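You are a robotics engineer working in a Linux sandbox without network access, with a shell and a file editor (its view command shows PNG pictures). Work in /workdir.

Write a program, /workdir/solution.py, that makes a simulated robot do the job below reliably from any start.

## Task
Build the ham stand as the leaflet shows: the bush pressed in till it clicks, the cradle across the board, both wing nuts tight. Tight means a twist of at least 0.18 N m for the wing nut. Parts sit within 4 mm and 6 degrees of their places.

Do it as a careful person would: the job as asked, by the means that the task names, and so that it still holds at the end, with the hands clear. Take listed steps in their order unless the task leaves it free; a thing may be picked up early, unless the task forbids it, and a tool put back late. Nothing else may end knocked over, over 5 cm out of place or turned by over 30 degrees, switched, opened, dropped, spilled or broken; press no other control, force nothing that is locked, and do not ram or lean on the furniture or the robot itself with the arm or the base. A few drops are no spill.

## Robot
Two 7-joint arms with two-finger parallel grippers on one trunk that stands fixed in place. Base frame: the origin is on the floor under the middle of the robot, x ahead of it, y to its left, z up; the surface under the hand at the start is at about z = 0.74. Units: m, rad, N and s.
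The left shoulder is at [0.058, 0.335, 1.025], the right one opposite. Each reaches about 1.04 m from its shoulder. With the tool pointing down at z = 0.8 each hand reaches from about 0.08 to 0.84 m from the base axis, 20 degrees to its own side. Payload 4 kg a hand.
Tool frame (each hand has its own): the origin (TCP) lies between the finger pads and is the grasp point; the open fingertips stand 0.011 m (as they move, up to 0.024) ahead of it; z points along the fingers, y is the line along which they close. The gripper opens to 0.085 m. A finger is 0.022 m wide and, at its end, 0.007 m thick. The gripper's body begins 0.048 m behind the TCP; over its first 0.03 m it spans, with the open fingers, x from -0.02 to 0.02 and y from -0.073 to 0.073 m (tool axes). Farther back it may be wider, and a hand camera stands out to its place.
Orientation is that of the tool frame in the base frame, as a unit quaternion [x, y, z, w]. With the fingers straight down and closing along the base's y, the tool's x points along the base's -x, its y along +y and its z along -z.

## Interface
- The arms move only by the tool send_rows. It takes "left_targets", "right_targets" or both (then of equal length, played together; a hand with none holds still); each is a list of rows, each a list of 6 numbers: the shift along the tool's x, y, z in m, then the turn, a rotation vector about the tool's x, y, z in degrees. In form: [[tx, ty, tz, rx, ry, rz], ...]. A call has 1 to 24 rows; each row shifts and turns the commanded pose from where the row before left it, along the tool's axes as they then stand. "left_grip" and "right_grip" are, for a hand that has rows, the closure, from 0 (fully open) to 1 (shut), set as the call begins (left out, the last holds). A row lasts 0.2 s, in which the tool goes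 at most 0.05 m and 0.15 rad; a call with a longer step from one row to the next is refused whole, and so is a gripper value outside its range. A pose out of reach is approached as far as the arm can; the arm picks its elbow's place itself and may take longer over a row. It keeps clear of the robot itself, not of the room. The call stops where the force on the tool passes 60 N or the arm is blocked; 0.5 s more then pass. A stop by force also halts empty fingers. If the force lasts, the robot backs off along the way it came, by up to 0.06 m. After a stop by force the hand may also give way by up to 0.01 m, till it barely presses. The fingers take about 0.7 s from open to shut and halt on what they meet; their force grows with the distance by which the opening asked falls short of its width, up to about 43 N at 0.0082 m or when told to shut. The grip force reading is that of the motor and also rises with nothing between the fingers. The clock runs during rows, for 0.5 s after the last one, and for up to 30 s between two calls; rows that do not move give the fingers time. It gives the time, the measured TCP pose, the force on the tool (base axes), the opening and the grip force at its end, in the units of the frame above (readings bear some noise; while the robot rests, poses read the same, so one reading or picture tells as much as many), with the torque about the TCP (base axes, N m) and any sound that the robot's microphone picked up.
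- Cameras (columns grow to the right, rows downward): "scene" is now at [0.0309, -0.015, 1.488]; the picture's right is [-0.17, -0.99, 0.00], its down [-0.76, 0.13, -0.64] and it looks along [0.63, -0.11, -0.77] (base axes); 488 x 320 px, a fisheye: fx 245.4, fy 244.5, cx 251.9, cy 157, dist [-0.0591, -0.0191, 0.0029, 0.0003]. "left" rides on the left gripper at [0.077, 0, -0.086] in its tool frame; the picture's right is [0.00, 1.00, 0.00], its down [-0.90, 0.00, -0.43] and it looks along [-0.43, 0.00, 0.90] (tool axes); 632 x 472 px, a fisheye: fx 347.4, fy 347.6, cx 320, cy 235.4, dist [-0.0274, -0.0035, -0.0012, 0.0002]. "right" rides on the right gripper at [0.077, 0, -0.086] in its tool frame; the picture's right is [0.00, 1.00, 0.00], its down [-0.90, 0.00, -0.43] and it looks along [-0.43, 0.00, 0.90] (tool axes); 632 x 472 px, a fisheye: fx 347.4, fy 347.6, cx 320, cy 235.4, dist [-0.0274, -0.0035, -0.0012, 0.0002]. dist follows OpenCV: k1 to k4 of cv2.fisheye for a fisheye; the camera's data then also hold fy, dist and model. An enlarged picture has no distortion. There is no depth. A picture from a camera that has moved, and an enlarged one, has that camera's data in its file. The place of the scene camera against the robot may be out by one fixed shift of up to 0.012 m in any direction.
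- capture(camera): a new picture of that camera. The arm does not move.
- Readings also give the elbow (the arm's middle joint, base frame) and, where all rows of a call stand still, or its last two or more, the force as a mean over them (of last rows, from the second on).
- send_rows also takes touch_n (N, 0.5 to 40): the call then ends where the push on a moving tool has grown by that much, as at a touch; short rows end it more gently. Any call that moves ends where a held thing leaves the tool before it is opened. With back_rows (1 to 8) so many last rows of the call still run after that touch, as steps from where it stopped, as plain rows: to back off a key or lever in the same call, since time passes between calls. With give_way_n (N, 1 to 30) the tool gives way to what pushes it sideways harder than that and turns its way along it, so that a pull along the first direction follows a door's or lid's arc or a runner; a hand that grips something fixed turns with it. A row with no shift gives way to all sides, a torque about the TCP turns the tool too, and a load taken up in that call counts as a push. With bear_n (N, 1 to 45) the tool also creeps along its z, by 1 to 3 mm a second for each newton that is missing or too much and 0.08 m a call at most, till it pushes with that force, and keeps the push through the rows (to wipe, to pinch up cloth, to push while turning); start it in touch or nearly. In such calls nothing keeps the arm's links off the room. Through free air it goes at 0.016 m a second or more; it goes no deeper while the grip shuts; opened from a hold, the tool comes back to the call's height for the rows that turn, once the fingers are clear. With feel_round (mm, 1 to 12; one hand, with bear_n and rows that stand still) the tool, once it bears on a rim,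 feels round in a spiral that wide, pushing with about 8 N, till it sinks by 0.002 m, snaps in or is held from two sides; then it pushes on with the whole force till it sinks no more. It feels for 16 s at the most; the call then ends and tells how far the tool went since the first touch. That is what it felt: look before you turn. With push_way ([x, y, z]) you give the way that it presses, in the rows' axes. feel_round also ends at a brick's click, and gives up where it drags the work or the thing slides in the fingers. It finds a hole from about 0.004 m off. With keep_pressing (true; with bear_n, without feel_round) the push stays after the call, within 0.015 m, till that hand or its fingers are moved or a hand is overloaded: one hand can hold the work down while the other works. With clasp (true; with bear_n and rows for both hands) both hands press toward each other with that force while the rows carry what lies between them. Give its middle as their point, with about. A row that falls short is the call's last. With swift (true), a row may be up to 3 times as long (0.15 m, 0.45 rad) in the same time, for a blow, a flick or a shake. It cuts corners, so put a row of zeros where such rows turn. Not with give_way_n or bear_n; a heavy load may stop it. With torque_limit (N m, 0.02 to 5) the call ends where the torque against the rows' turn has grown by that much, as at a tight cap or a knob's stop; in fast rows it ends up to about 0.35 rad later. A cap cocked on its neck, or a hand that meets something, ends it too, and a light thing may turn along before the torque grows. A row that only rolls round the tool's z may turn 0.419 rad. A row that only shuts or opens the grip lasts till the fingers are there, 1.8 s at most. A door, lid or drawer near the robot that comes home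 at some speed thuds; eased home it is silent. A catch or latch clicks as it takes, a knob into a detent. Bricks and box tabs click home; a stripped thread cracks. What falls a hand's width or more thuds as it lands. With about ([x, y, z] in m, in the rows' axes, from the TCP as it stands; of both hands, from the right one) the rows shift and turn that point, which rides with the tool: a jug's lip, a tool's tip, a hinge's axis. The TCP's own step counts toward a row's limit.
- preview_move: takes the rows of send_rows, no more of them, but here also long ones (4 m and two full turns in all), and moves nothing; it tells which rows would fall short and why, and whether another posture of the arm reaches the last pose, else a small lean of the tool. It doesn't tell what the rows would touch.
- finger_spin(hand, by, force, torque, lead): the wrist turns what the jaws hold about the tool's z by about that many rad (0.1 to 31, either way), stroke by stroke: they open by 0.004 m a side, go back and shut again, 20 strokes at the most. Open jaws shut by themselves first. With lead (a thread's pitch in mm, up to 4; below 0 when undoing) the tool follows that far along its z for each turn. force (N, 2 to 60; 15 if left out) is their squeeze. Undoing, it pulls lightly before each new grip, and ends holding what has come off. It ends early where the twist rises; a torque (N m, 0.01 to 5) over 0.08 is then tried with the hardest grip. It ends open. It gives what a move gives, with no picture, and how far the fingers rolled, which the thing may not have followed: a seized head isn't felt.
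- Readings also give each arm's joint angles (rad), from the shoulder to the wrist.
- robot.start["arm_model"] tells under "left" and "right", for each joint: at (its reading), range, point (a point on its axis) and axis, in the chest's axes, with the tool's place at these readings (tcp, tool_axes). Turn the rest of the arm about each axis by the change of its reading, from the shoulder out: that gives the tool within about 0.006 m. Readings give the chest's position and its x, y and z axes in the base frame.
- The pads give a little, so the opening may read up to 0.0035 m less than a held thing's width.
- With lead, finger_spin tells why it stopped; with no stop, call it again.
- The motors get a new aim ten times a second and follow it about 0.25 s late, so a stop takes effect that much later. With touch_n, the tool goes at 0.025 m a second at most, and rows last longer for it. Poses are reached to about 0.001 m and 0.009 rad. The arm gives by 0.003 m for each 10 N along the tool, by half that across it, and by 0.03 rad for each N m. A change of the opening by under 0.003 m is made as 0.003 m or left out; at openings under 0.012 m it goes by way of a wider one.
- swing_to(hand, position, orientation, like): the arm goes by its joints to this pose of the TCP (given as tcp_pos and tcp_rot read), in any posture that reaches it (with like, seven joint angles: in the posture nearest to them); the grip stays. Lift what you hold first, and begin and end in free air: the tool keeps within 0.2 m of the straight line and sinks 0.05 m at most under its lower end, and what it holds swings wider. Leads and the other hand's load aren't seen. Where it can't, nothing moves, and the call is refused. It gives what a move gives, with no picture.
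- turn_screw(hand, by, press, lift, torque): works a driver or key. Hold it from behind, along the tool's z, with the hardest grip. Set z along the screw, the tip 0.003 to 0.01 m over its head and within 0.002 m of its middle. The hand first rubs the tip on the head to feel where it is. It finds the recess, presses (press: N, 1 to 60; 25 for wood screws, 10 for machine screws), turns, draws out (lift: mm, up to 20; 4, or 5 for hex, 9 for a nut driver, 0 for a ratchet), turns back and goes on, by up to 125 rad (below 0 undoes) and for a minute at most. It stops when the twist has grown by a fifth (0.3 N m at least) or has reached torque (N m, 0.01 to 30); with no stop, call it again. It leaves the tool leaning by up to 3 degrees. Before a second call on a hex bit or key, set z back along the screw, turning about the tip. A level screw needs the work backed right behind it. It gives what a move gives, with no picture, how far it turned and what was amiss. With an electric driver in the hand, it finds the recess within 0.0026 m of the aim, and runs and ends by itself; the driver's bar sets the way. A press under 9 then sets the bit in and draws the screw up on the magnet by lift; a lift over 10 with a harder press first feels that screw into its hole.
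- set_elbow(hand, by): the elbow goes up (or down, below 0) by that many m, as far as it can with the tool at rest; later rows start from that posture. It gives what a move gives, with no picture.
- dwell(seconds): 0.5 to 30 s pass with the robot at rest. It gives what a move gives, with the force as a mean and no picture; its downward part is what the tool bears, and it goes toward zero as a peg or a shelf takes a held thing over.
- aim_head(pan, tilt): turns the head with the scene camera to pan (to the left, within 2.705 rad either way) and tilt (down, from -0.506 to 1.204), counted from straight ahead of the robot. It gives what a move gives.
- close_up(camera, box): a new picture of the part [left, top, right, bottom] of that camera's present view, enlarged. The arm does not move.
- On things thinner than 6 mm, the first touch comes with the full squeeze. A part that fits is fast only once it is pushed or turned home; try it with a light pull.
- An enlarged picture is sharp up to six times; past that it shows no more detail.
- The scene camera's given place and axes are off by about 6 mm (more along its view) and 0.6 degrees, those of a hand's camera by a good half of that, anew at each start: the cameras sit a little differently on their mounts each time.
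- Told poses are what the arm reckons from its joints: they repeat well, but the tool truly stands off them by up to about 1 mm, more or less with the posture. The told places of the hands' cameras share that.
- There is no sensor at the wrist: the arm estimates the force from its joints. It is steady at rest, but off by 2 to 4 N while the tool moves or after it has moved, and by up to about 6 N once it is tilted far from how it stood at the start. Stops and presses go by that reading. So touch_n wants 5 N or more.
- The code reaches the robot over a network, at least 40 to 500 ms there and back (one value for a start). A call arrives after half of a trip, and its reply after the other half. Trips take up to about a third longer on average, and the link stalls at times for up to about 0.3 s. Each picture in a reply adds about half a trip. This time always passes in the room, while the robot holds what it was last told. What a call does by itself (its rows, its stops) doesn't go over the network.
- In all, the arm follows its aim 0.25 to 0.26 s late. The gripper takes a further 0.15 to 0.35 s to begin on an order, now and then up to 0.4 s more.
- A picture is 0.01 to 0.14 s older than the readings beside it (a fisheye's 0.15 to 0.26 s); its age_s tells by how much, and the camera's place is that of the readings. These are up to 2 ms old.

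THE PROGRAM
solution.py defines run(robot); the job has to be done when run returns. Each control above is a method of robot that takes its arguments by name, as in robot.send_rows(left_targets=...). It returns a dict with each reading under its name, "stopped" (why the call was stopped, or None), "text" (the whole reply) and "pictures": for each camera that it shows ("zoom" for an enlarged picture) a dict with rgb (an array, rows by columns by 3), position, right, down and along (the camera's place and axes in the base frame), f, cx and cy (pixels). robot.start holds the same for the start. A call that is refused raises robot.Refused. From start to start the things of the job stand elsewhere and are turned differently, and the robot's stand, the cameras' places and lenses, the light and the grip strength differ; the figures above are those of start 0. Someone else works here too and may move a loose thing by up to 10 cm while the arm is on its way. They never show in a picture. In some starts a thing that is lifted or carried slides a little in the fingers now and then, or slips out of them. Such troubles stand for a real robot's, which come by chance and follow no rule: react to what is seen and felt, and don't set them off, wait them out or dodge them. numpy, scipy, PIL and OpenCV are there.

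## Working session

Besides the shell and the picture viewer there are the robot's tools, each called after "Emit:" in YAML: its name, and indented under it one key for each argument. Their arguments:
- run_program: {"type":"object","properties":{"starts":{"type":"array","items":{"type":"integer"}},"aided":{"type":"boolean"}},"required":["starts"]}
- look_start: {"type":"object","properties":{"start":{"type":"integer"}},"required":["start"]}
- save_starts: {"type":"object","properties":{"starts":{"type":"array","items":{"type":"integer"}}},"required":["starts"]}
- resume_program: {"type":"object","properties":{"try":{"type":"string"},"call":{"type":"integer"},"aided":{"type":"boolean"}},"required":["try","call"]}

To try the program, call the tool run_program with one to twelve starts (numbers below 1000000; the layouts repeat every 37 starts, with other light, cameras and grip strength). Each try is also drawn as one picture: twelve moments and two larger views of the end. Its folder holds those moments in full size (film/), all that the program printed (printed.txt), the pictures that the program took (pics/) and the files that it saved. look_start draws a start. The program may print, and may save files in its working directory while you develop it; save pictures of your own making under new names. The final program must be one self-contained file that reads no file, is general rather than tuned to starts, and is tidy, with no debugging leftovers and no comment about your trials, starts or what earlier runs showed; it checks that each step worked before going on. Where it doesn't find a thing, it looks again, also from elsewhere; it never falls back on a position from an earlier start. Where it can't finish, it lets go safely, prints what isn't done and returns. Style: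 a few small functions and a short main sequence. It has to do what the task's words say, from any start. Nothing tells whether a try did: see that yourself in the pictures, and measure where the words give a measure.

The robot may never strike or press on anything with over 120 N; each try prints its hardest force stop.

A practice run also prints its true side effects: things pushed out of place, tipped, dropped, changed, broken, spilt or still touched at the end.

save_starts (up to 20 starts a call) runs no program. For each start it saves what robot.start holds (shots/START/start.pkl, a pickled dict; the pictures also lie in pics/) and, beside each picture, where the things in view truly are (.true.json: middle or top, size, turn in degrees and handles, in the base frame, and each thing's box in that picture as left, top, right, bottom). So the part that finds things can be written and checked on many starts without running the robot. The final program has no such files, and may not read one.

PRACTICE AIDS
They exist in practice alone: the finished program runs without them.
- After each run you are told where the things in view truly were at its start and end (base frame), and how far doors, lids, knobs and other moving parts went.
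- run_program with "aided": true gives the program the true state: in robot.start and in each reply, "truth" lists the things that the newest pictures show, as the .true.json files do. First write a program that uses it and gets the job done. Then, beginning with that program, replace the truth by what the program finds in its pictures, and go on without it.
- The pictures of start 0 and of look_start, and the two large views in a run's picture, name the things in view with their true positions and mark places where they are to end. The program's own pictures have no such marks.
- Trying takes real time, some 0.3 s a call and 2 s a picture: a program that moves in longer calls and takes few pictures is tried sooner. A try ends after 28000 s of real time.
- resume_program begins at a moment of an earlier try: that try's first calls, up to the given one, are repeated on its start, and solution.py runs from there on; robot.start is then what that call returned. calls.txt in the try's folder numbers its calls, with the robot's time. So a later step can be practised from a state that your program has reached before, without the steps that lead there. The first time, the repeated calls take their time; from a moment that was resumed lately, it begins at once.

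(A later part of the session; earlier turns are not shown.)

View /workdir/view/a.png

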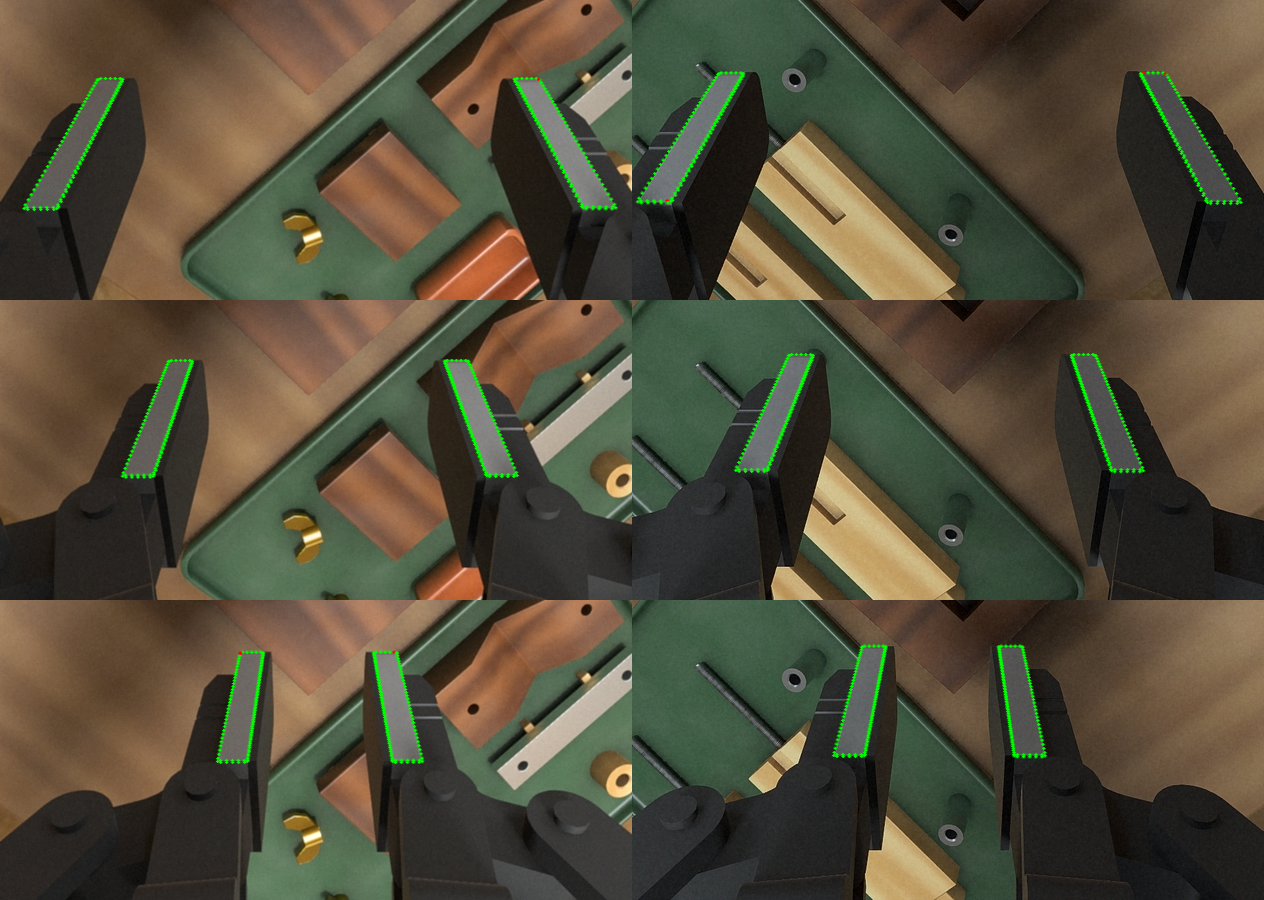

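```bash
cd /workdir && ls -la . src exp tools && cat src/a_geom.py
```

```text
.:
total 68
drwxr-xr-x 11 agent agent  4096 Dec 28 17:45 .
drwxr-xr-x 22 root  root   4096 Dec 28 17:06 ..
drwxr-xr-x  2 agent agent  4096 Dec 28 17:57 __pycache__
drwxr-xr-x  2 agent agent  4096 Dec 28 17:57 exp
drwxr-xr-x  2 agent agent  4096 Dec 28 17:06 pics
drwxr-xr-x  9 agent agent  4096 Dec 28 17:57 runs
drwxr-xr-x 22 agent agent  4096 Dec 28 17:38 shots
-rw-r--r--  1 agent agent 19716 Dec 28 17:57 solution.py
drwxr-xr-x  2 agent agent  4096 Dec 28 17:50 src
drwxr-xr-x  3 agent agent  4096 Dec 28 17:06 start0
drwxr-xr-x  2 agent agent  4096 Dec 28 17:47 tools
drwxr-xr-x  2 agent agent  4096 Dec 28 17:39 view

exp:
total 24
drwxr-xr-x  2 agent agent 4096 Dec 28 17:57 .
drwxr-xr-x 11 agent agent 4096 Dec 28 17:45 ..
-rw-r--r--  1 agent agent 2322 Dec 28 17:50 base.py
-rw-r--r--  1 agent agent 2286 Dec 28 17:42 e1.py
-rw-r--r--  1 agent agent 2121 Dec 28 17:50 e2.py
-rw-r--r--  1 agent agent 1512 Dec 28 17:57 e3.py

src:
total 32
drwxr-xr-x  2 agent agent 4096 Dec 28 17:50 .
drwxr-xr-x 11 agent agent 4096 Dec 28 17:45 ..
-rw-r--r--  1 agent agent 6857 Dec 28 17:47 a_geom.py
-rw-r--r--  1 agent agent 5395 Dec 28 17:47 c_fit.py
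-rw-r--r--  1 agent agent 3630 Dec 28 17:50 d_arm.py
-rw-r--r--  1 agent agent 2569 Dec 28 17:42 m0.py

tools:
total 28
drwxr-xr-x  2 agent agent 4096 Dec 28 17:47 .
drwxr-xr-x 11 agent agent 4096 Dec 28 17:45 ..
-rwxr-xr-x  1 agent agent   83 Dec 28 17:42 build.sh
-rw-r--r--  1 agent agent 1447 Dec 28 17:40 common.py
-rw-r--r--  1 agent agent 2835 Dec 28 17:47 geo.py
-rw-r--r--  1 agent agent  534 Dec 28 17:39 lay.py
-rw-r--r--  1 agent agent  473 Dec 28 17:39 mont.py
"""Builds the ham stand of the leaflet with two arms.

Every part is a small solid model. The hand cameras find a part by matching the model's edges,
once before it is taken and again in the fingers, and each fit is felt and then looked at.
Lengths are metres, except in the part drawings, which are millimetres.
"""
from itertools import product

import cv2
import numpy as np
from scipy.spatial.transform import Rotation

MM = 0.001
UP = np.array([0.0, 0.0, 1.0])
inv, norm = np.linalg.inv, np.linalg.norm


# ---------------------------------------------------------------- poses

def shift(x=0.0, y=0.0, z=0.0):
    T = np.eye(4)
    T[:3, 3] = x, y, z
    return T


def turn(axis, degrees):
    """A rotation about 'x', 'y', 'z' or a vector."""
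    axis = np.eye(3)["xyz".index(axis)] if isinstance(axis, str) else axis / norm(axis)
    return twist(np.r_[0, 0, 0, axis * np.radians(degrees)])


def twist(six):
    T = shift(*six[:3])
    T[:3, :3] = cv2.Rodrigues(np.array(six[3:], float))[0]
    return T


def untwist(T):
    return np.r_[T[:3, 3], Rotation.from_matrix(T[:3, :3]).as_rotvec()]


def carry(T, points):
    return np.asarray(points) @ T[:3, :3].T + T[:3, 3]


def spot(T):
    return T[:3, 3]


def at(point, T):
    """The orientation of T at another point."""
    moved = T.copy()
    moved[:3, 3] = point
    return moved


def raised(T, height):
    return shift(z=height) @ T


def angle(a, b):
    return np.degrees(np.arccos(np.clip(a @ b / norm(a) / norm(b), -1, 1)))


def swivel(A, B):
    """The angle between two orientations, in degrees."""
    return np.degrees(np.arccos(np.clip((np.sum(A[:3, :3] * B[:3, :3]) - 1) / 2, -1, 1)))


def heading(vector):
    return np.degrees(np.arctan2(vector[1], vector[0]))


# ---------------------------------------------------------------- solids

class Prism:
    """A convex outline drawn out along an axis, added to a solid or cut from it."""

    def __init__(self, outline, low, high, axis="z", cut=False, taper=1.0):
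        outline = np.array(outline, float)
        middle = outline.mean(0)
        order = {"z": [0, 1, 2], "x": [2, 0, 1], "y": [0, 2, 1]}[axis]
        ends = [(outline, low), (middle + (outline - middle) * taper, high)]
        self.rings = [np.c_[ring, np.full(len(ring), level)][:, order] * MM for ring, level in ends]
        a, b = self.rings
        along = np.eye(3)["xyz".index(axis)]
        normals = np.vstack([np.cross(np.roll(a, -1, 0) - a, b - a), along, along])
        anchors = np.vstack([a, a[0], b[0]])
        outward = np.sign(np.sum(normals * (anchors - np.vstack([a, b]).mean(0)), 1))
        self.normals = normals * (outward / norm(normals, axis=1))[:, None]
        self.offsets = np.sum(self.normals * anchors, 1)
        self.bounds = np.vstack([a, b]).min(0), np.vstack([a, b]).max(0)
        self.cut = cut

    def holds(self, points):
        near = np.all((points >= self.bounds[0]) & (points <= self.bounds[1]), 1)
        near[near] = np.all(points[near] @ self.normals.T <= self.offsets, 1)
        return near

    def lines(self):
        """Each edge as its two ends and, where it only is a facet of a round face, that face's normal."""
        a, b = self.rings
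        for i in range(len(a)):
            yield a[i - 1], a[i], np.zeros(3)
            yield b[i - 1], b[i], np.zeros(3)
            before, after = self.normals[(i - 1) % len(a)], self.normals[i]
            yield a[i], b[i], (before + after) / 2 if angle(before, after) < 20 else np.zeros(3)


def box(x, y, low, high, middle=(0, 0), corner=0, **more):
    arc = np.radians(np.linspace(0, 90, 7) if corner else [45])
    outline = [(middle[0] + sx * (x / 2 - corner) + corner * np.cos(a + k * np.pi / 2),
                middle[1] + sy * (y / 2 - corner) + corner * np.sin(a + k * np.pi / 2))
               for k, (sx, sy) in enumerate([(1, 1), (-1, 1), (-1, -1), (1, -1)]) for a in arc]
    return Prism(outline, low, high, **more)


def rod(diameter, low, high, middle=(0, 0), **more):
    a = np.radians(np.arange(0, 360, 12))
    return Prism(np.c_[np.cos(a), np.sin(a)] * diameter / 2 + middle, low, high, **more)


def bore(diameter, mouth, low, high):
    """A hole with both mouths chamfered."""
    depth = (mouth - diameter) / 2
    return [rod(diameter, low - 1, high + 1, cut=True),
            rod(mouth, high + 0.01, high - depth, cut=True, taper=diameter / mouth),
            rod(mouth, low - 0.01, low + depth, cut=True, taper=diameter / mouth)]


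def mirrored(outline):
    return [outline, [(-a, b) for a, b in outline]]


class Solid:
    """Prisms joined and cut in their order, with points strewn along the edges that result."""

    def __init__(self, prisms, spacing):
        self.prisms = prisms
        rows = []
        for prism in prisms:
            for a, b, normal in prism.lines():
                count = max(1, round(norm(b - a) / (spacing * MM)))
                rows += [(a + (b - a) * (i + 0.5) / count, (b - a) / norm(b - a), normal) for i in range(count)]
        points, tangents, normals = (np.array(column) for column in zip(*rows))
        u = np.cross(tangents, [0.31, 0.53, 0.79])
        u /= norm(u, axis=1)[:, None]
        ring = np.radians(np.arange(3, 360, 10))[:, None, None]
        around = points + 0.1 * MM * (np.cos(ring) * u + np.sin(ring) * np.cross(tangents, u))
        filled = self.holds(around).sum(0)
        on_skin = (filled > 2) & (filled < 34)
        keep = on_skin & (normals.any(1) | (np.abs(filled - 18) > 1))
        self.points, self.tangents, self.normals = points[keep], tangents[keep], normals[keep]
        self.low, self.high = self.points.min(0), self.points.max(0)
        self.middle, self.size = (self.low + self.high) / 2, norm(self.high - self.low)

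    def holds(self, points):
        flat = points.reshape(-1, 3)
        inside = np.zeros(len(flat), bool)
        for prism in self.prisms:
            inside[prism.holds(flat)] = not prism.cut
        return inside.reshape(points.shape[:-1])

    def hides(self, points, eye):
        """Which points the solid hides from the eye, all in its own frame."""
        way = (eye - points) / norm(eye - points, axis=1)[:, None]
        steps = np.r_[0.5, 1.2, np.arange(2, 30, 2.0), np.arange(30, 130, 4.0)] * MM
        return self.holds(points + 0.05 * MM * way + steps[:, None, None] * way).any(0)

    def seen_from(self, eye):
        """The points and tangents of the edges and outlines that show from the eye, in its own frame."""
        way = (eye - self.points) / norm(eye - self.points, axis=1)[:, None]
        across = norm(np.cross(way, self.tangents), axis=1)
        keep = (np.abs(np.sum(way * self.normals, 1)) <= 0.105 * across) & (across > 0.3)
        keep[keep] = ~self.hides(self.points[keep] + 0.15 * MM * self.normals[keep], eye)
        return self.points[keep], self.tangents[keep]
```

```bash
cd /workdir && cat src/c_fit.py src/d_arm.py exp/base.py tools/common.py tools/geo.py tools/build.sh tools/mont.py tools/lay.py; ls src
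```

```text
# ---------------------------------------------------------------- pictures

def camera_pose(picture):
    T = shift(*picture["position"])
    u, _, v = np.linalg.svd(np.array([picture[k] for k in ("right", "down", "along")]).T)
    T[:3, :3] = u @ v
    return T


class View:
    """An enlarged picture, with the pose of its camera and the solids that may stand in the way."""

    def __init__(self, picture, correction=np.eye(4), blockers=()):
        self.rgb, self.f = picture["rgb"], picture["f"]
        self.centre = np.array([picture["cx"], picture["cy"]])
        self.told = camera_pose(picture)
        self.pose = self.told @ correction
        self.blockers = list(blockers)
        self.tone = cv2.GaussianBlur(np.sqrt(self.rgb.astype(np.float32) + 8), (0, 0), 1.0)

    def pixels(self, points):
        local = carry(inv(self.pose), points)
        return self.f * local[..., :2] / np.maximum(local[..., 2:], 0.01) + self.centre

    def shows(self, pixels, margin=3):
        return np.all((pixels > margin) & (pixels < np.array(self.rgb.shape[1::-1]) - 1 - margin), -1)

    def sample(self, image, pixels):
        pixels = pixels.astype(np.float32)
        return cv2.remap(image, pixels[..., 0], pixels[..., 1], cv2.INTER_LINEAR, borderMode=cv2.BORDER_REPLICATE)

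    def scale(self, point):
        """Pixels to the metre at a point."""
        return self.f / max(carry(inv(self.pose), point)[2], 0.01)


class Edges:
    """The edges of a solid that a view should show, and the picture's contrast across each."""

    def __init__(self, view, solid, T, reach):
        eye = spot(view.pose)
        points, tangents = solid.seen_from(carry(inv(T), eye))
        keep = view.shows(view.pixels(carry(T, points)))
        for blocker, place in view.blockers:
            keep[keep] = ~blocker.hides(carry(inv(place) @ T, points[keep]), carry(inv(place), eye))
        self.view, self.points = view, points[keep]
        self.scale = view.scale(carry(T, solid.middle))
        self.origin = view.pixels(carry(T, self.points))
        along = view.pixels(carry(T, self.points + tangents[keep] * MM)) - self.origin
        along /= norm(along, axis=1)[:, None] + 1e-9
        self.across = np.c_[-along[:, 1], along[:, 0]]
        span = int(reach * self.scale) + 4
        self.steps = np.arange(-span, span + 1.0)
        self.contrast = self.profile(along) if len(self.points) else np.zeros((0, len(self.steps)))

    def profile(self, along):
        grid = self.origin[:, None] + self.across[:, None] * self.steps[:, None]
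        tone = sum(self.view.sample(self.view.tone, grid + k * along[:, None]) for k in (-2, 0, 2)) / 3
        slope = norm(np.gradient(tone, axis=1), axis=2)
        crisp = np.maximum(slope - cv2.blur(slope, (11, 1)), 0)
        return crisp / (crisp + 0.25)

    def offsets(self, T):
        return np.sum((self.view.pixels(carry(T, self.points)) - self.origin) * self.across, 1)

    def pulls(self, T, width):
        """How far each edge wants to go (m), how surely, and how a shift and turn of T would move it."""
        gaps = self.steps - self.offsets(T)[:, None]
        weight = self.contrast ** 3 * np.exp(-0.5 * (gaps / max(width * self.scale, 1.3)) ** 2)
        total = weight.sum(1) + 1e-9
        world = carry(T, self.points)
        local = carry(inv(self.view.pose), world)
        slope = np.c_[self.across, -np.sum(self.across * local[:, :2], 1) / local[:, 2]] / local[:, 2:]
        slope = slope @ self.view.pose[:3, :3].T * self.view.f / self.scale
        return ((weight * gaps).sum(1) / total / self.scale, total / (total + 0.1),
                np.c_[slope, np.cross(world - spot(T), slope)])

    def found(self, T, width=0.3 * MM):
        """For each edge, how clearly the picture has it where T puts it (0 to 1)."""
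        near = np.abs(self.steps - self.offsets(T)[:, None]) <= max(width * self.scale, 1.0)
        return np.minimum((self.contrast * near).max(1, initial=0) * 2, 1)


def freedom(mm, degrees, axes=np.eye(4)):
    """The stiffness that ties a fit to its first guess, from its play along and about the given axes."""
    play = np.r_[np.broadcast_to(mm, 3) * MM, np.radians(np.broadcast_to(degrees, 3))]
    both = np.kron(np.eye(2), axes[:3, :3])
    return both @ np.diag(play ** -2.0) @ both.T


def nudged(T, six):
    return at(spot(T) + six[:3], twist(six) @ T)


def fit(views, solid, guess, tie, reach=3 * MM, start=None):
    """Slides the solid till its edges lie on the pictures' edges; gives its pose, the match and the stiffness."""
    T = guess if start is None else start
    for widths in (np.geomspace(reach / 1.5, reach / 4, 8), np.geomspace(reach / 4, 0.15 * MM, 8)):
        edges = [Edges(view, solid, T, 2 * widths[0]) for view in views]
        for width in widths:
            off = np.r_[spot(T) - spot(guess), untwist(T @ inv(guess))[3:]]
            stiffness, force = np.zeros((6, 6)), -tie @ off
            for e in edges:
                gap, sure, lever = e.pulls(T, width)
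                weight = sure * 40 / max(len(gap), 40) / max(width / 2, 0.15 * MM) ** 2
                stiffness += lever.T @ (lever * weight[:, None])
                force += lever.T @ (weight * gap)
            T = nudged(T, np.linalg.solve(stiffness + tie, force))
    found = np.concatenate([e.found(T) for e in edges])
    return T, found.sum() / max(len(found), 25), stiffness


# ---------------------------------------------------------------- arms

def euler_zyz(R):
    tilt = np.arccos(np.clip(R[..., 2, 2], -1, 1))
    return np.stack([np.arctan2(R[..., 1, 2], R[..., 0, 2]), tilt, np.arctan2(R[..., 2, 1], -R[..., 2, 0])], -1)


def wrapped(radians):
    return (radians + np.pi) % (2 * np.pi) - np.pi


class Arm:
    """The kinematics of one arm: where joint angles put the tool, and which angles suit a tool pose."""

    SWIVELS = np.radians([-60, -40, -20, 0, 20, 40, 60])

    def __init__(self, model, chest):
        self.rest, self.limits = np.array(model["at"]), np.array(model["range"])
        self.points, self.axes = carry(chest, model["point"]), np.array(model["axis"]) @ chest[:3, :3].T
        self.axes /= norm(self.axes, axis=1)[:, None]
        self.tool = shift(*model["tcp"])
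        self.tool[:3, :3] = np.array(model["tool_axes"]).T
        self.tool = chest @ self.tool
        self.shoulder = np.r_[self.points[0, :2], self.points[1, 2]]
        ends = np.array([self.points[1], self.points[3], self.points[5], spot(self.tool)])
        links = np.vstack([UP, np.diff(ends, axis=0)])
        self.lengths = norm(links[1:], axis=1)
        self.signs = np.ones(7)
        self.signs[::2] = np.sign(np.sum(links * self.axes[::2], 1))
        self.roll = turn("z", -heading(self.tool_pose(np.zeros((1, 7)))[0, :3, 0]))[:3, :3]

    def tool_pose(self, angles):
        R, p = np.eye(3), np.zeros(3)
        for point, axis, change in zip(self.points, self.axes, (angles - self.rest).T):
            step = Rotation.from_rotvec(change[:, None] * axis).as_matrix()
            R, p = R @ step, p + np.einsum("...ij,...j->...i", R, point - step @ point)
        T = np.tile(np.eye(4), (len(angles), 1, 1))
        T[:, :3, :3], T[:, :3, 3] = R, p
        return T @ self.tool

    def postures(self, poses):
        """For tool poses (n): joint angles (n, k, 7) with the elbow up, and how awkward each is (inf: impossible)."""
        upper, fore, hand = self.lengths
        way = poses[:, :3, 3] - hand * poses[:, :3, 2] - self.shoulder
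        span = norm(way, axis=1)[:, None]
        way = (way / span)[:, None]
        bend = np.arccos(np.clip((span ** 2 - upper ** 2 - fore ** 2) / (2 * upper * fore), -1, 1))
        lift = np.arctan2(fore * np.sin(bend), upper + fore * np.cos(bend))[..., None]
        level = np.cross(UP, way)
        level /= norm(level, axis=-1, keepdims=True)
        hinge = np.cos(self.SWIVELS)[:, None] * level + np.sin(self.SWIVELS)[:, None] * np.cross(way, level)
        frames = []
        for tip in (lift, lift - bend[..., None]):
            z = np.cos(tip) * way + np.sin(tip) * np.cross(way, hinge)
            frames.append(np.stack([np.cross(hinge, z), hinge, z], -1))
        wrist = euler_zyz(np.swapaxes(frames[1], -1, -2) @ poses[:, None, :3, :3] @ self.roll)
        trunk = np.concatenate([euler_zyz(frames[0]), np.broadcast_to(bend[..., None], wrist[..., :1].shape)], -1)
        flipped = wrist * [1, -1, 1] + [np.pi, 0, np.pi]
        angles = wrapped(np.concatenate([np.concatenate([trunk, w], -1) for w in (wrist, flipped)], 1)) * self.signs
        room = np.minimum(angles - self.limits[:, 0], self.limits[:, 1] - angles)
        tight = np.maximum(0, 1 - room / [0.5, 0.5, 0.5, 0.9, 1.2, 0.45, 0.6])
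        cost = (3 * tight ** 2).sum(-1) + 0.4 * np.tile(self.SWIVELS, 2) ** 2
        cost += np.maximum(0, 1 - np.abs(angles[..., 5]) / 0.35)
        return angles, np.where(np.all(room > [0.2, 0.1, 0.2, 0.3, 0.3, 0.1, 0.2], -1), cost, np.inf)

    def effort(self, poses):
        return self.postures(poses)[1].min(1)

import time, pickle
DOWN = turn("y", 180)
class H:
    def __init__(s, robot, name):
        s.robot, s.name = robot, name
        chest = shift(*robot.start["chest position"])
        s.arm = Arm(robot.start["arm_model"][name], chest)
        s.read(robot.start)
    def read(s, r):
        s.last = r; n = s.name
        s.T = shift(*r[n + '_tcp_pos']); s.T[:3,:3] = Rotation.from_quat(r[n + '_tcp_rot']).as_matrix()
        s.q = np.array(r[n + '_joint angles']); s.F = np.array(r[n + '_wrist_force']); s.w = r[n + '_width']
        return r
    def rows(s, rows, grip=None, **kw):
        kw[s.name + '_targets'] = [list(map(float, r)) for r in rows]
        if grip is not None: kw[s.name + '_grip'] = float(grip)
        return s.read(s.robot.send_rows(**kw))
    def move(s, T, step=0.04, rot=0.13, **kw):
        A = s.T; rv = untwist(inv(A) @ T)[3:]; d = spot(T) - spot(A)
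        n = max(1, int(np.ceil(max(norm(d) / step, norm(rv) / rot))))
        rows = [np.r_[(A[:3, :3] @ Rotation.from_rotvec(rv * i / n).as_matrix()).T @ d / n, np.degrees(rv / n)] for i in range(n)]
        for i in range(0, n, 24):
            r = s.rows(rows[i:i + 24], **kw)
            if r['stopped']: break
        return r
    def swing(s, T):
        q, c = s.arm.postures(T[None]); k = np.argmin(c[0] + 0.1 * norm(q[0] - s.q, axis=1)); t = s.last['clock']; q0 = s.q
        try:
            r = s.read(s.robot.swing_to(hand=s.name, position=spot(T).tolist(), orientation=Rotation.from_matrix(T[:3, :3]).as_quat().tolist(), like=q[0, k].tolist()))
        except s.robot.Refused as e:
            log('refused', e, c[0,k]); return
        log('swing cost %.2f dt %.1f maxdq %.2f' % (c[0, k], r['clock'] - t, np.abs(s.q-q0).max()), 'dq', np.round(s.q - q[0, k], 2), 'err', np.round(untwist(inv(T) @ s.T) * 1000, 1), 'fk', np.round(untwist(inv(s.arm.tool_pose(s.q[None])[0]) @ s.T) * 1000, 1), r['stopped'])
        return r
LOG = open('log.txt', 'w')
def log(*a): print(*a, file=LOG, flush=True)
def truth(r, name): return [t for t in r['truth'] if t['name'] == name]
CAM_P = np.array([0.077, 0, -0.086]); CAM_A = np.array([-0.4314, 0, 0.9022])
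def view_pose(target, dist, yaw=0, tilt=0):
    R = turn('y', tilt) @ turn('z', yaw) @ DOWN
    return at(np.array(target) - R[:3,:3] @ (CAM_P + dist * turn('y', 8)[:3,:3] @ CAM_A), R)
import pickle, json, numpy as np, cv2
def load(s):
    st=pickle.load(open(f'/workdir/shots/{s}/start.pkl','rb'))
    th={}
    for c in ('scene','left','right'):
        for t in json.load(open(f'/workdir/shots/{s}/pics/000_{c}.true.json'))['things']:
            th[(t['name'],tuple(t['centre']))]=t
    return st,[th[k] for k in sorted(th)]
def project(pic,P):
    P=np.asarray(P,float); d=P-np.asarray(pic['position'])
    x=d@np.asarray(pic['right']); y=d@np.asarray(pic['down']); z=d@np.asarray(pic['along'])
    if pic.get('model')=='fisheye':
        r=np.hypot(x,y); th=np.arctan2(r,z); k=pic['dist']
        td=th*(1+k[0]*th**2+k[1]*th**4+k[2]*th**6+k[3]*th**8)
        s=td/np.maximum(r,1e-9)
        return np.stack([pic['f']*x*s+pic['cx'],pic.get('fy',pic['f'])*y*s+pic['cy']],-1)
    return np.stack([pic['f']*x/z+pic['cx'],pic.get('fy',pic['f'])*y/z+pic['cy']],-1)
def ortho(pic,c,z,half=(0.2,0.15),res=0.001):
    xs=c[0]+half[0]-np.arange(int(2*half[0]/res))*res
    ys=c[1]+half[1]-np.arange(int(2*half[1]/res))*res
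    X,Y=np.meshgrid(xs,ys,indexing='ij')
    uv=project(pic,np.stack([X,Y,np.full_like(X,z)],-1)).astype(np.float32)
    return cv2.remap(np.ascontiguousarray(pic['rgb']),uv[...,0],uv[...,1],cv2.INTER_CUBIC)
def loadpic(path):
    d=json.load(open(path.replace('.png','.json')))
    d['rgb']=cv2.imread(path)[...,::-1].copy()
    return d
def save(path,rgb): cv2.imwrite(path,np.ascontiguousarray(rgb[...,::-1]))
import sys; sys.path.insert(0,'/workdir/tools')
from common import loadpic, save, load
exec(open('/workdir/src/a_geom.py').read()); exec(open('/workdir/src/c_fit.py').read())
def overlay(view, solid, T, im=None, k=1):
    im=view.rgb.copy() if im is None else im
    e=Edges(view,solid,T,MM); f=e.found(T)
    for p,g in zip(e.origin,f):
        cv2.circle(im,(int(p[0]*16),int(p[1]*16)),16*k,(0,255,0) if g>.6 else (255,0,0),-1,cv2.LINE_AA,4)
    return im
def sheet(path,ims,cols=3,scale=1):
    h=max(i.shape[0] for i in ims); w=max(i.shape[1] for i in ims)
    M=np.zeros((h*((len(ims)+cols-1)//cols),w*cols,3),np.uint8)
    for k,i in enumerate(ims): M[k//cols*h:k//cols*h+i.shape[0],k%cols*w:k%cols*w+i.shape[1]]=i
    save(path,cv2.resize(M,None,fx=scale,fy=scale,interpolation=cv2.INTER_AREA))
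def shape_fit(make,params,views,poses,tie,fixed=(),rounds=4,reach=2*MM):
    """joint Gauss-Newton over shape parameters, each view with its own pose"""
    params=dict(params); poses=list(poses); guess=list(poses)
    names=[k for k in params if k not in fixed]
    for it in range(rounds):
        S=make(**params)
        res=[fit([v],S,g,tie,reach if it==0 else 1*MM,start=T) for v,T,g in zip(views,poses,guess)]
        poses=[r[0] for r in res]
        from scipy.spatial import cKDTree
        alt=[make(**{**params,k:params[k]+0.04}) for k in names]
        A=np.eye(len(names))/ (2.0)**2; b=np.zeros(len(names))
        for v,T,g in zip(views,poses,guess):
            e=Edges(v,S,T,3*MM); gap,sure,lever=e.pulls(T,max(reach/2*0.55**it,0.2*MM))
            idx=cKDTree(S.points).query(e.points)[1]
            cols=[]
            for a in alt:
                d,j=cKDTree(np.c_[a.points,np.abs(a.tangents)*3*MM]).query(np.c_[e.points,np.abs(S.tangents[idx])*3*MM])
                dp=a.points[j]-e.points; t=S.tangents[idx]; dp-=t*np.sum(dp*t,1)[:,None]
                dp[norm(dp,axis=1)>0.1*MM]=0
                cols.append(np.sum((dp@T[:3,:3].T)*lever[:,:3],1)/0.04)
            Js=np.array(cols).T; w=sure*40/max(len(gap),40)/(0.15*MM)**2
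            Hpp=lever.T@(lever*w[:,None])+tie; Hps=lever.T@(Js*w[:,None]); Hss=Js.T@(Js*w[:,None])
            off=np.r_[spot(T)-spot(g),untwist(T@inv(g))[3:]]
            bp=lever.T@(w*gap)-tie@off; bs=Js.T@(w*gap)
            A+=Hss-Hps.T@np.linalg.solve(Hpp,Hps); b+=bs-Hps.T@np.linalg.solve(Hpp,bp)
        d=np.linalg.solve(A,b); sd=np.sqrt(np.diag(inv(A)))
        for k,x in zip(names,d): params[k]+=x
    print({k:'%.2f±%.2f'%(params[k],s) for k,s in zip(names,sd)})
    S=make(**params)
    res=[fit([v],S,g,tie,1*MM,start=T) for v,T,g in zip(views,poses,guess)]
    for r,g in zip(res,guess): print('   match %.2f'%r[1],'d',np.round((spot(r[0])-spot(g))*1000,1),np.round(np.degrees(untwist(r[0]@inv(g))[3:]),2))
    return [overlay(v,S,r[0]) for v,r in zip(views,res)]
#!/bin/bash
cd /workdir; cat "$@" > solution.py; python3 -m py_compile solution.py
import sys
from PIL import Image
# mont.py out cols scale files...
out, cols, scale = sys.argv[1], int(sys.argv[2]), float(sys.argv[3])
ims=[Image.open(f).convert('RGB') for f in sys.argv[4:]]
ims=[i.resize((int(i.width*scale),int(i.height*scale)),Image.LANCZOS) for i in ims]
w=max(i.width for i in ims);h=max(i.height for i in ims)
rows=(len(ims)+cols-1)//cols
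M=Image.new('RGB',(w*cols,h*rows))
for k,i in enumerate(ims): M.paste(i,((k%cols)*w,(k//cols)*h))
M.save(out)
import pickle, json, sys, glob
for s in map(int,sys.argv[1:]):
    st=pickle.load(open(f'shots/{s}/start.pkl','rb'))
    th={}
    for c in ('scene','left','right'):
        for t in json.load(open(f'shots/{s}/pics/000_{c}.true.json'))['things']:
            th[(t['name'],tuple(t['centre']))]=t
    print('start',s, st['left_tcp_pos'], st['right_tcp_pos'], st['chest position'], st.get('head pan, tilt'))
    for k,t in sorted(th.items()):
        print('   %-18s'%t['name'],t['centre'],t['size'],t['yaw'],t['tilt'],t['foot_top_z'])
a_geom.py
c_fit.py
d_arm.py
m0.py
```

View /workdir/start0/pics/000_scene.png

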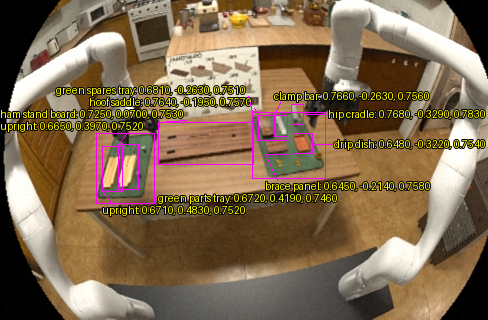

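```bash
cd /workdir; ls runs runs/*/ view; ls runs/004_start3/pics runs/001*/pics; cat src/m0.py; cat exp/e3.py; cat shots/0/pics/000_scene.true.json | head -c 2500
```

```text
runs:
002_start0
003_start1
004_start3
005_start4
006_start12
006_start2
006_start7

runs/002_start0/:
calls.txt
film
film.png
pics
printed.txt
solution.py

runs/003_start1/:
pics

runs/004_start3/:
calls.txt
film
film.png
pics
printed.txt
solution.py

runs/005_start4/:
calls.txt
film
film.png
log.txt
pics
printed.txt
shots.pkl
solution.py

runs/006_start12/:
calls.txt
film
film.png
log.txt
pics
printed.txt
shots.pkl
solution.py

runs/006_start2/:
calls.txt
film
film.png
log.txt
pics
printed.txt
shots.pkl
solution.py

runs/006_start7/:
calls.txt
film
film.png
log.txt
pics
printed.txt
shots.pkl
solution.py

view:
a.png
b.png
c.png
runs/004_start3/pics:
000_left.json
000_left.png
000_right.json
000_right.png
000_scene.json
000_scene.png
002_zoom.json
002_zoom.png
005_zoom.json
005_zoom.png
009_zoom.json
009_zoom.png
011_zoom.json
011_zoom.png
014_zoom.json
014_zoom.png
016_zoom.json
016_zoom.png
019_zoom.json
019_zoom.png
021_zoom.json
021_zoom.png
024_zoom.json
024_zoom.png
026_zoom.json
026_zoom.png
029_zoom.json
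029_zoom.png
033_zoom.json
033_zoom.png
035_zoom.json
035_zoom.png
037_zoom.json
037_zoom.png
040_zoom.json
040_zoom.png
042_zoom.json
042_zoom.png
045_zoom.json
045_zoom.png
047_zoom.json
047_zoom.png
050_zoom.json
050_zoom.png
052_zoom.json
052_zoom.png
055_zoom.json
055_zoom.png
057_zoom.json
057_zoom.png
060_zoom.json
060_zoom.png
062_zoom.json
062_zoom.png
065_zoom.json
065_zoom.png
067_zoom.json
067_zoom.png
070_zoom.json
070_zoom.png
072_zoom.json
072_zoom.png
import time
import numpy as np
import cv2
from scipy.spatial.transform import Rotation as Rot

def rot(axis, deg):
    return Rot.from_euler(axis, deg, degrees=True).as_matrix()

def pose(p=(0, 0, 0), R=np.eye(3)):
    T = np.eye(4); T[:3, :3] = R; T[:3, 3] = p
    return T

inv = np.linalg.inv
DOWN = np.diag([-1.0, 1.0, -1.0])

class Hand:
    def __init__(s, robot, name):
        s.robot, s.name = robot, name
        s.read(robot.start)
    def read(s, r):
        s.last = r
        n = s.name
        s.T = pose(r[n + '_tcp_pos'], Rot.from_quat(r[n + '_tcp_rot']).as_matrix())
        s.q = np.array(r[n + '_joint angles']); s.F = np.array(r[n + '_wrist_force']); s.w = r[n + '_width']
        return r
    def rows(s, rows, grip=None, **kw):
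        kw[s.name + '_targets'] = [list(map(float, r)) for r in rows]
        if grip is not None: kw[s.name + '_grip'] = float(grip)
        return s.read(s.robot.send_rows(**kw))
    def move(s, T, step=0.04, turn=0.13, **kw):
        A = s.T
        rv = Rot.from_matrix(A[:3, :3].T @ T[:3, :3]).as_rotvec()
        d = T[:3, 3] - A[:3, 3]
        n = max(1, int(np.ceil(max(np.linalg.norm(d) / step, np.linalg.norm(rv) / turn))))
        rows = [np.r_[(A[:3, :3] @ Rot.from_rotvec(rv * i / n).as_matrix()).T @ d / n, np.degrees(rv / n)] for i in range(n)]
        for i in range(0, n, 24):
            r = s.rows(rows[i:i + 24], **kw)
            if r['stopped']: break
        return r
    def swing(s, T, like=None):
        kw = {} if like is None else {'like': list(map(float, like))}
        return s.read(s.robot.swing_to(hand=s.name, position=T[:3, 3].tolist(), orientation=Rot.from_matrix(T[:3, :3]).as_quat().tolist(), **kw))

def truth(r, name):
    return [t for t in r['truth'] if t['name'] == name]

CAM_P = np.array([0.077, 0, -0.086]); CAM_A = np.array([-0.4314, 0, 0.9022])
def view_pose(target, dist, yaw=0, tilt=0, up=8):
    R = rot('z', yaw) @ rot('y', tilt) @ DOWN
    a = rot('y', up) @ CAM_A
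    return pose(np.array(target) - R @ (CAM_P + dist * a), R)

def project(pic,P):
    P=np.asarray(P,float); d=P-np.asarray(pic['position'])
    x=d@np.asarray(pic['right']); y=d@np.asarray(pic['down']); z=d@np.asarray(pic['along'])
    if pic.get('model')=='fisheye':
        r=np.hypot(x,y); th=np.arctan2(r,z); k=pic['dist']
        td=th*(1+k[0]*th**2+k[1]*th**4+k[2]*th**6+k[3]*th**8)
        s=td/np.maximum(r,1e-9)
        return np.stack([pic['f']*x*s+pic['cx'],pic.get('fy',pic['f'])*y*s+pic['cy']],-1)
    return np.stack([pic['f']*x/z+pic['cx'],pic.get('fy',pic['f'])*y/z+pic['cy']],-1)
def run(robot):
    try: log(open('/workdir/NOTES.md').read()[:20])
    except Exception as e: log('no read', e)
    L, R = H(robot,'left'), H(robot,'right')
    b = np.array(truth(robot.start,'ham stand board')[0]['centre']); b[2]=0.767
    shots=[]
    def snap(h, box, tag, **k):
        p=robot.close_up(camera=h.name, box=box)['pictures']['zoom']
        shots.append(dict(tag=tag,hand=h.name,pic=p,T=h.T.copy(),w=h.w,q=h.q.copy(),fk=h.arm.tool_pose(h.q[None])[0],b=b,**k))
    L.swing(at([0.45,0.4,1.05],turn('z',170)@DOWN))
    for h,ty,s in ((R,-0.11,1),(L,0.11,-1)):
        for yaw,tilt,d in ((180,-20,.2),(120*s,-10,.3),(50*s,-10,.22),(-60*s,-10,.22),(-130*s,-15,.3)):
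            h.swing(view_pose(b+[0,ty,0],d,yaw*(1 if yaw!=180 else 1),tilt))
            snap(h,[170,35,470,335],'cal')
        for g in (0.1,.4,.75):
            h.rows([[0]*6],grip=g)
            snap(h,[170,200,470,440],'finger')
        h.rows([[0]*6],grip=0)
        if h is R:
            h.swing(at([0.45,-0.4,1.05],turn('z',180)@DOWN))
    h=L
    h.swing(view_pose(b+[0,0.11,0],0.2,-170,-10)); cmd=np.zeros(3); snap(h,[170,35,470,335],'small',cmd=cmd.copy())
    for d in ((.5,0,0),(.5,0,0),(-.5,0,0),(0,.5,0),(0,-1,0),(0,0,1),(0,0,-20),(0,0,20),(10,0,0),(-10,0,0),(0,10,0),(0,-10,0)):
        h.rows([[d[0]*MM,d[1]*MM,d[2]*MM,0,0,0]]); cmd+=d; snap(h,[170,35,470,335],'small',cmd=cmd.copy())
    h.read(robot.dwell(seconds=1)); snap(h,[170,35,470,335],'small',cmd=cmd.copy())
    pickle.dump(shots,open('shots.pkl','wb'))
{"time_s": 0.0, "things": [{"name": "ham stand board", "centre": [0.725, 0.07, 0.753], "size": [0.38, 0.15, 0.027], "yaw": -90.0, "tilt": 0, "foot_top_z": [0.74, 0.767], "box": [158, 122, 253, 164]}, {"name": "upright", "centre": [0.671, 0.483, 0.752], "size": [0.056, 0.016, 0.232], "yaw": -94.0, "tilt": 90, "foot_top_z": [0.744, 0.76], "box": [102, 146, 122, 191]}, {"name": "spacer sleeve", "centre": [0.596, 0.34, 0.759], "size": [0.015, 0.015, 0.03], "yaw": -94.0, "tilt": 0, "foot_top_z": [0.744, 0.774]}, {"name": "upright", "centre": [0.665, 0.397, 0.752], "size": [0.056, 0.016, 0.232], "yaw": -94.0, "tilt": 90, "foot_top_z": [0.744, 0.76], "box": [118, 144, 138, 189]}, {"name": "spacer sleeve", "centre": [0.726, 0.331, 0.759], "size": [0.015, 0.015, 0.03], "yaw": -94.0, "tilt": 0, "foot_top_z": [0.744, 0.774]}, {"name": "brace panel", "centre": [0.645, -0.214, 0.758], "size": [0.012, 0.079, 0.058], "yaw": 112.0, "tilt": 90, "foot_top_z": [0.752, 0.764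], "box": [265, 140, 289, 154]}, {"name": "hoof saddle", "centre": [0.764, -0.195, 0.757], "size": [0.05, 0.12, 0.026], "yaw": -88.0, "tilt": 0, "foot_top_z": [0.744, 0.77], "box": [258, 115, 275, 140]}, {"name": "clamp bar", "centre": [0.766, -0.263, 0.756], "size": [0.022, 0.12, 0.008], "yaw": -88.0, "tilt": 0, "foot_top_z": [0.752, 0.76], "box": [274, 115, 287, 136]}, {"name": "hip cradle", "centre": [0.768, -0.329, 0.783], "size": [0.022, 0.108, 0.076], "yaw": -88.0, "tilt": 0, "foot_top_z": [0.745, 0.821], "box": [291, 104, 303, 124]}, {"name": "drip dish", "centre": [0.648, -0.322, 0.754], "size": [0.086, 0.056, 0.021], "yaw": 2.0, "tilt": 0, "foot_top_z": [0.744, 0.765], "box": [293, 133, 312, 153]}, {"name": "wing nut", "centre": [0.569, -0.207, 0.751], "size": [0.038, 0.015, 0.02], "yaw": -165.0, "tilt": 90, "foot_top_z": [0.744, 0.759]}, {"name": "wing nut", "centre": [0.56, -0.279, 0.751], "size": [0.038, 0.015, 0.02], "yaw": -5.0, "tilt": 90, "foot_top_z": [0.744, 0.759]}, {"name": "swivel bush", "centre": [0.567, -0.366, 0.755], "size": [0.03, 0.03, 0.023], "yaw": 13.0, "tilt": 0, "foot_top_z": [0.744, 0.767]}, {"name": "green parts tray", "centre": [0.672, 0.419, 0.746], "size": [0.225, 0.33, 0.013], "yaw": -94.0, "tilt": 0, "foot_top_z": [0.74, 0.753], "box": [96, 133, 154, 203]}, {"name": "green spares tray", "centre": [0.681, -0.263, 0.751], "size": [0.225, 0.33, 0.022], "yaw": -88.0, "tilt": 0, "foot_top_z": [0.74, 0.762], "box": [252, 112, 325, 178]}]}ls: cannot access 'runs/001*/pics': No such file or directory
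```

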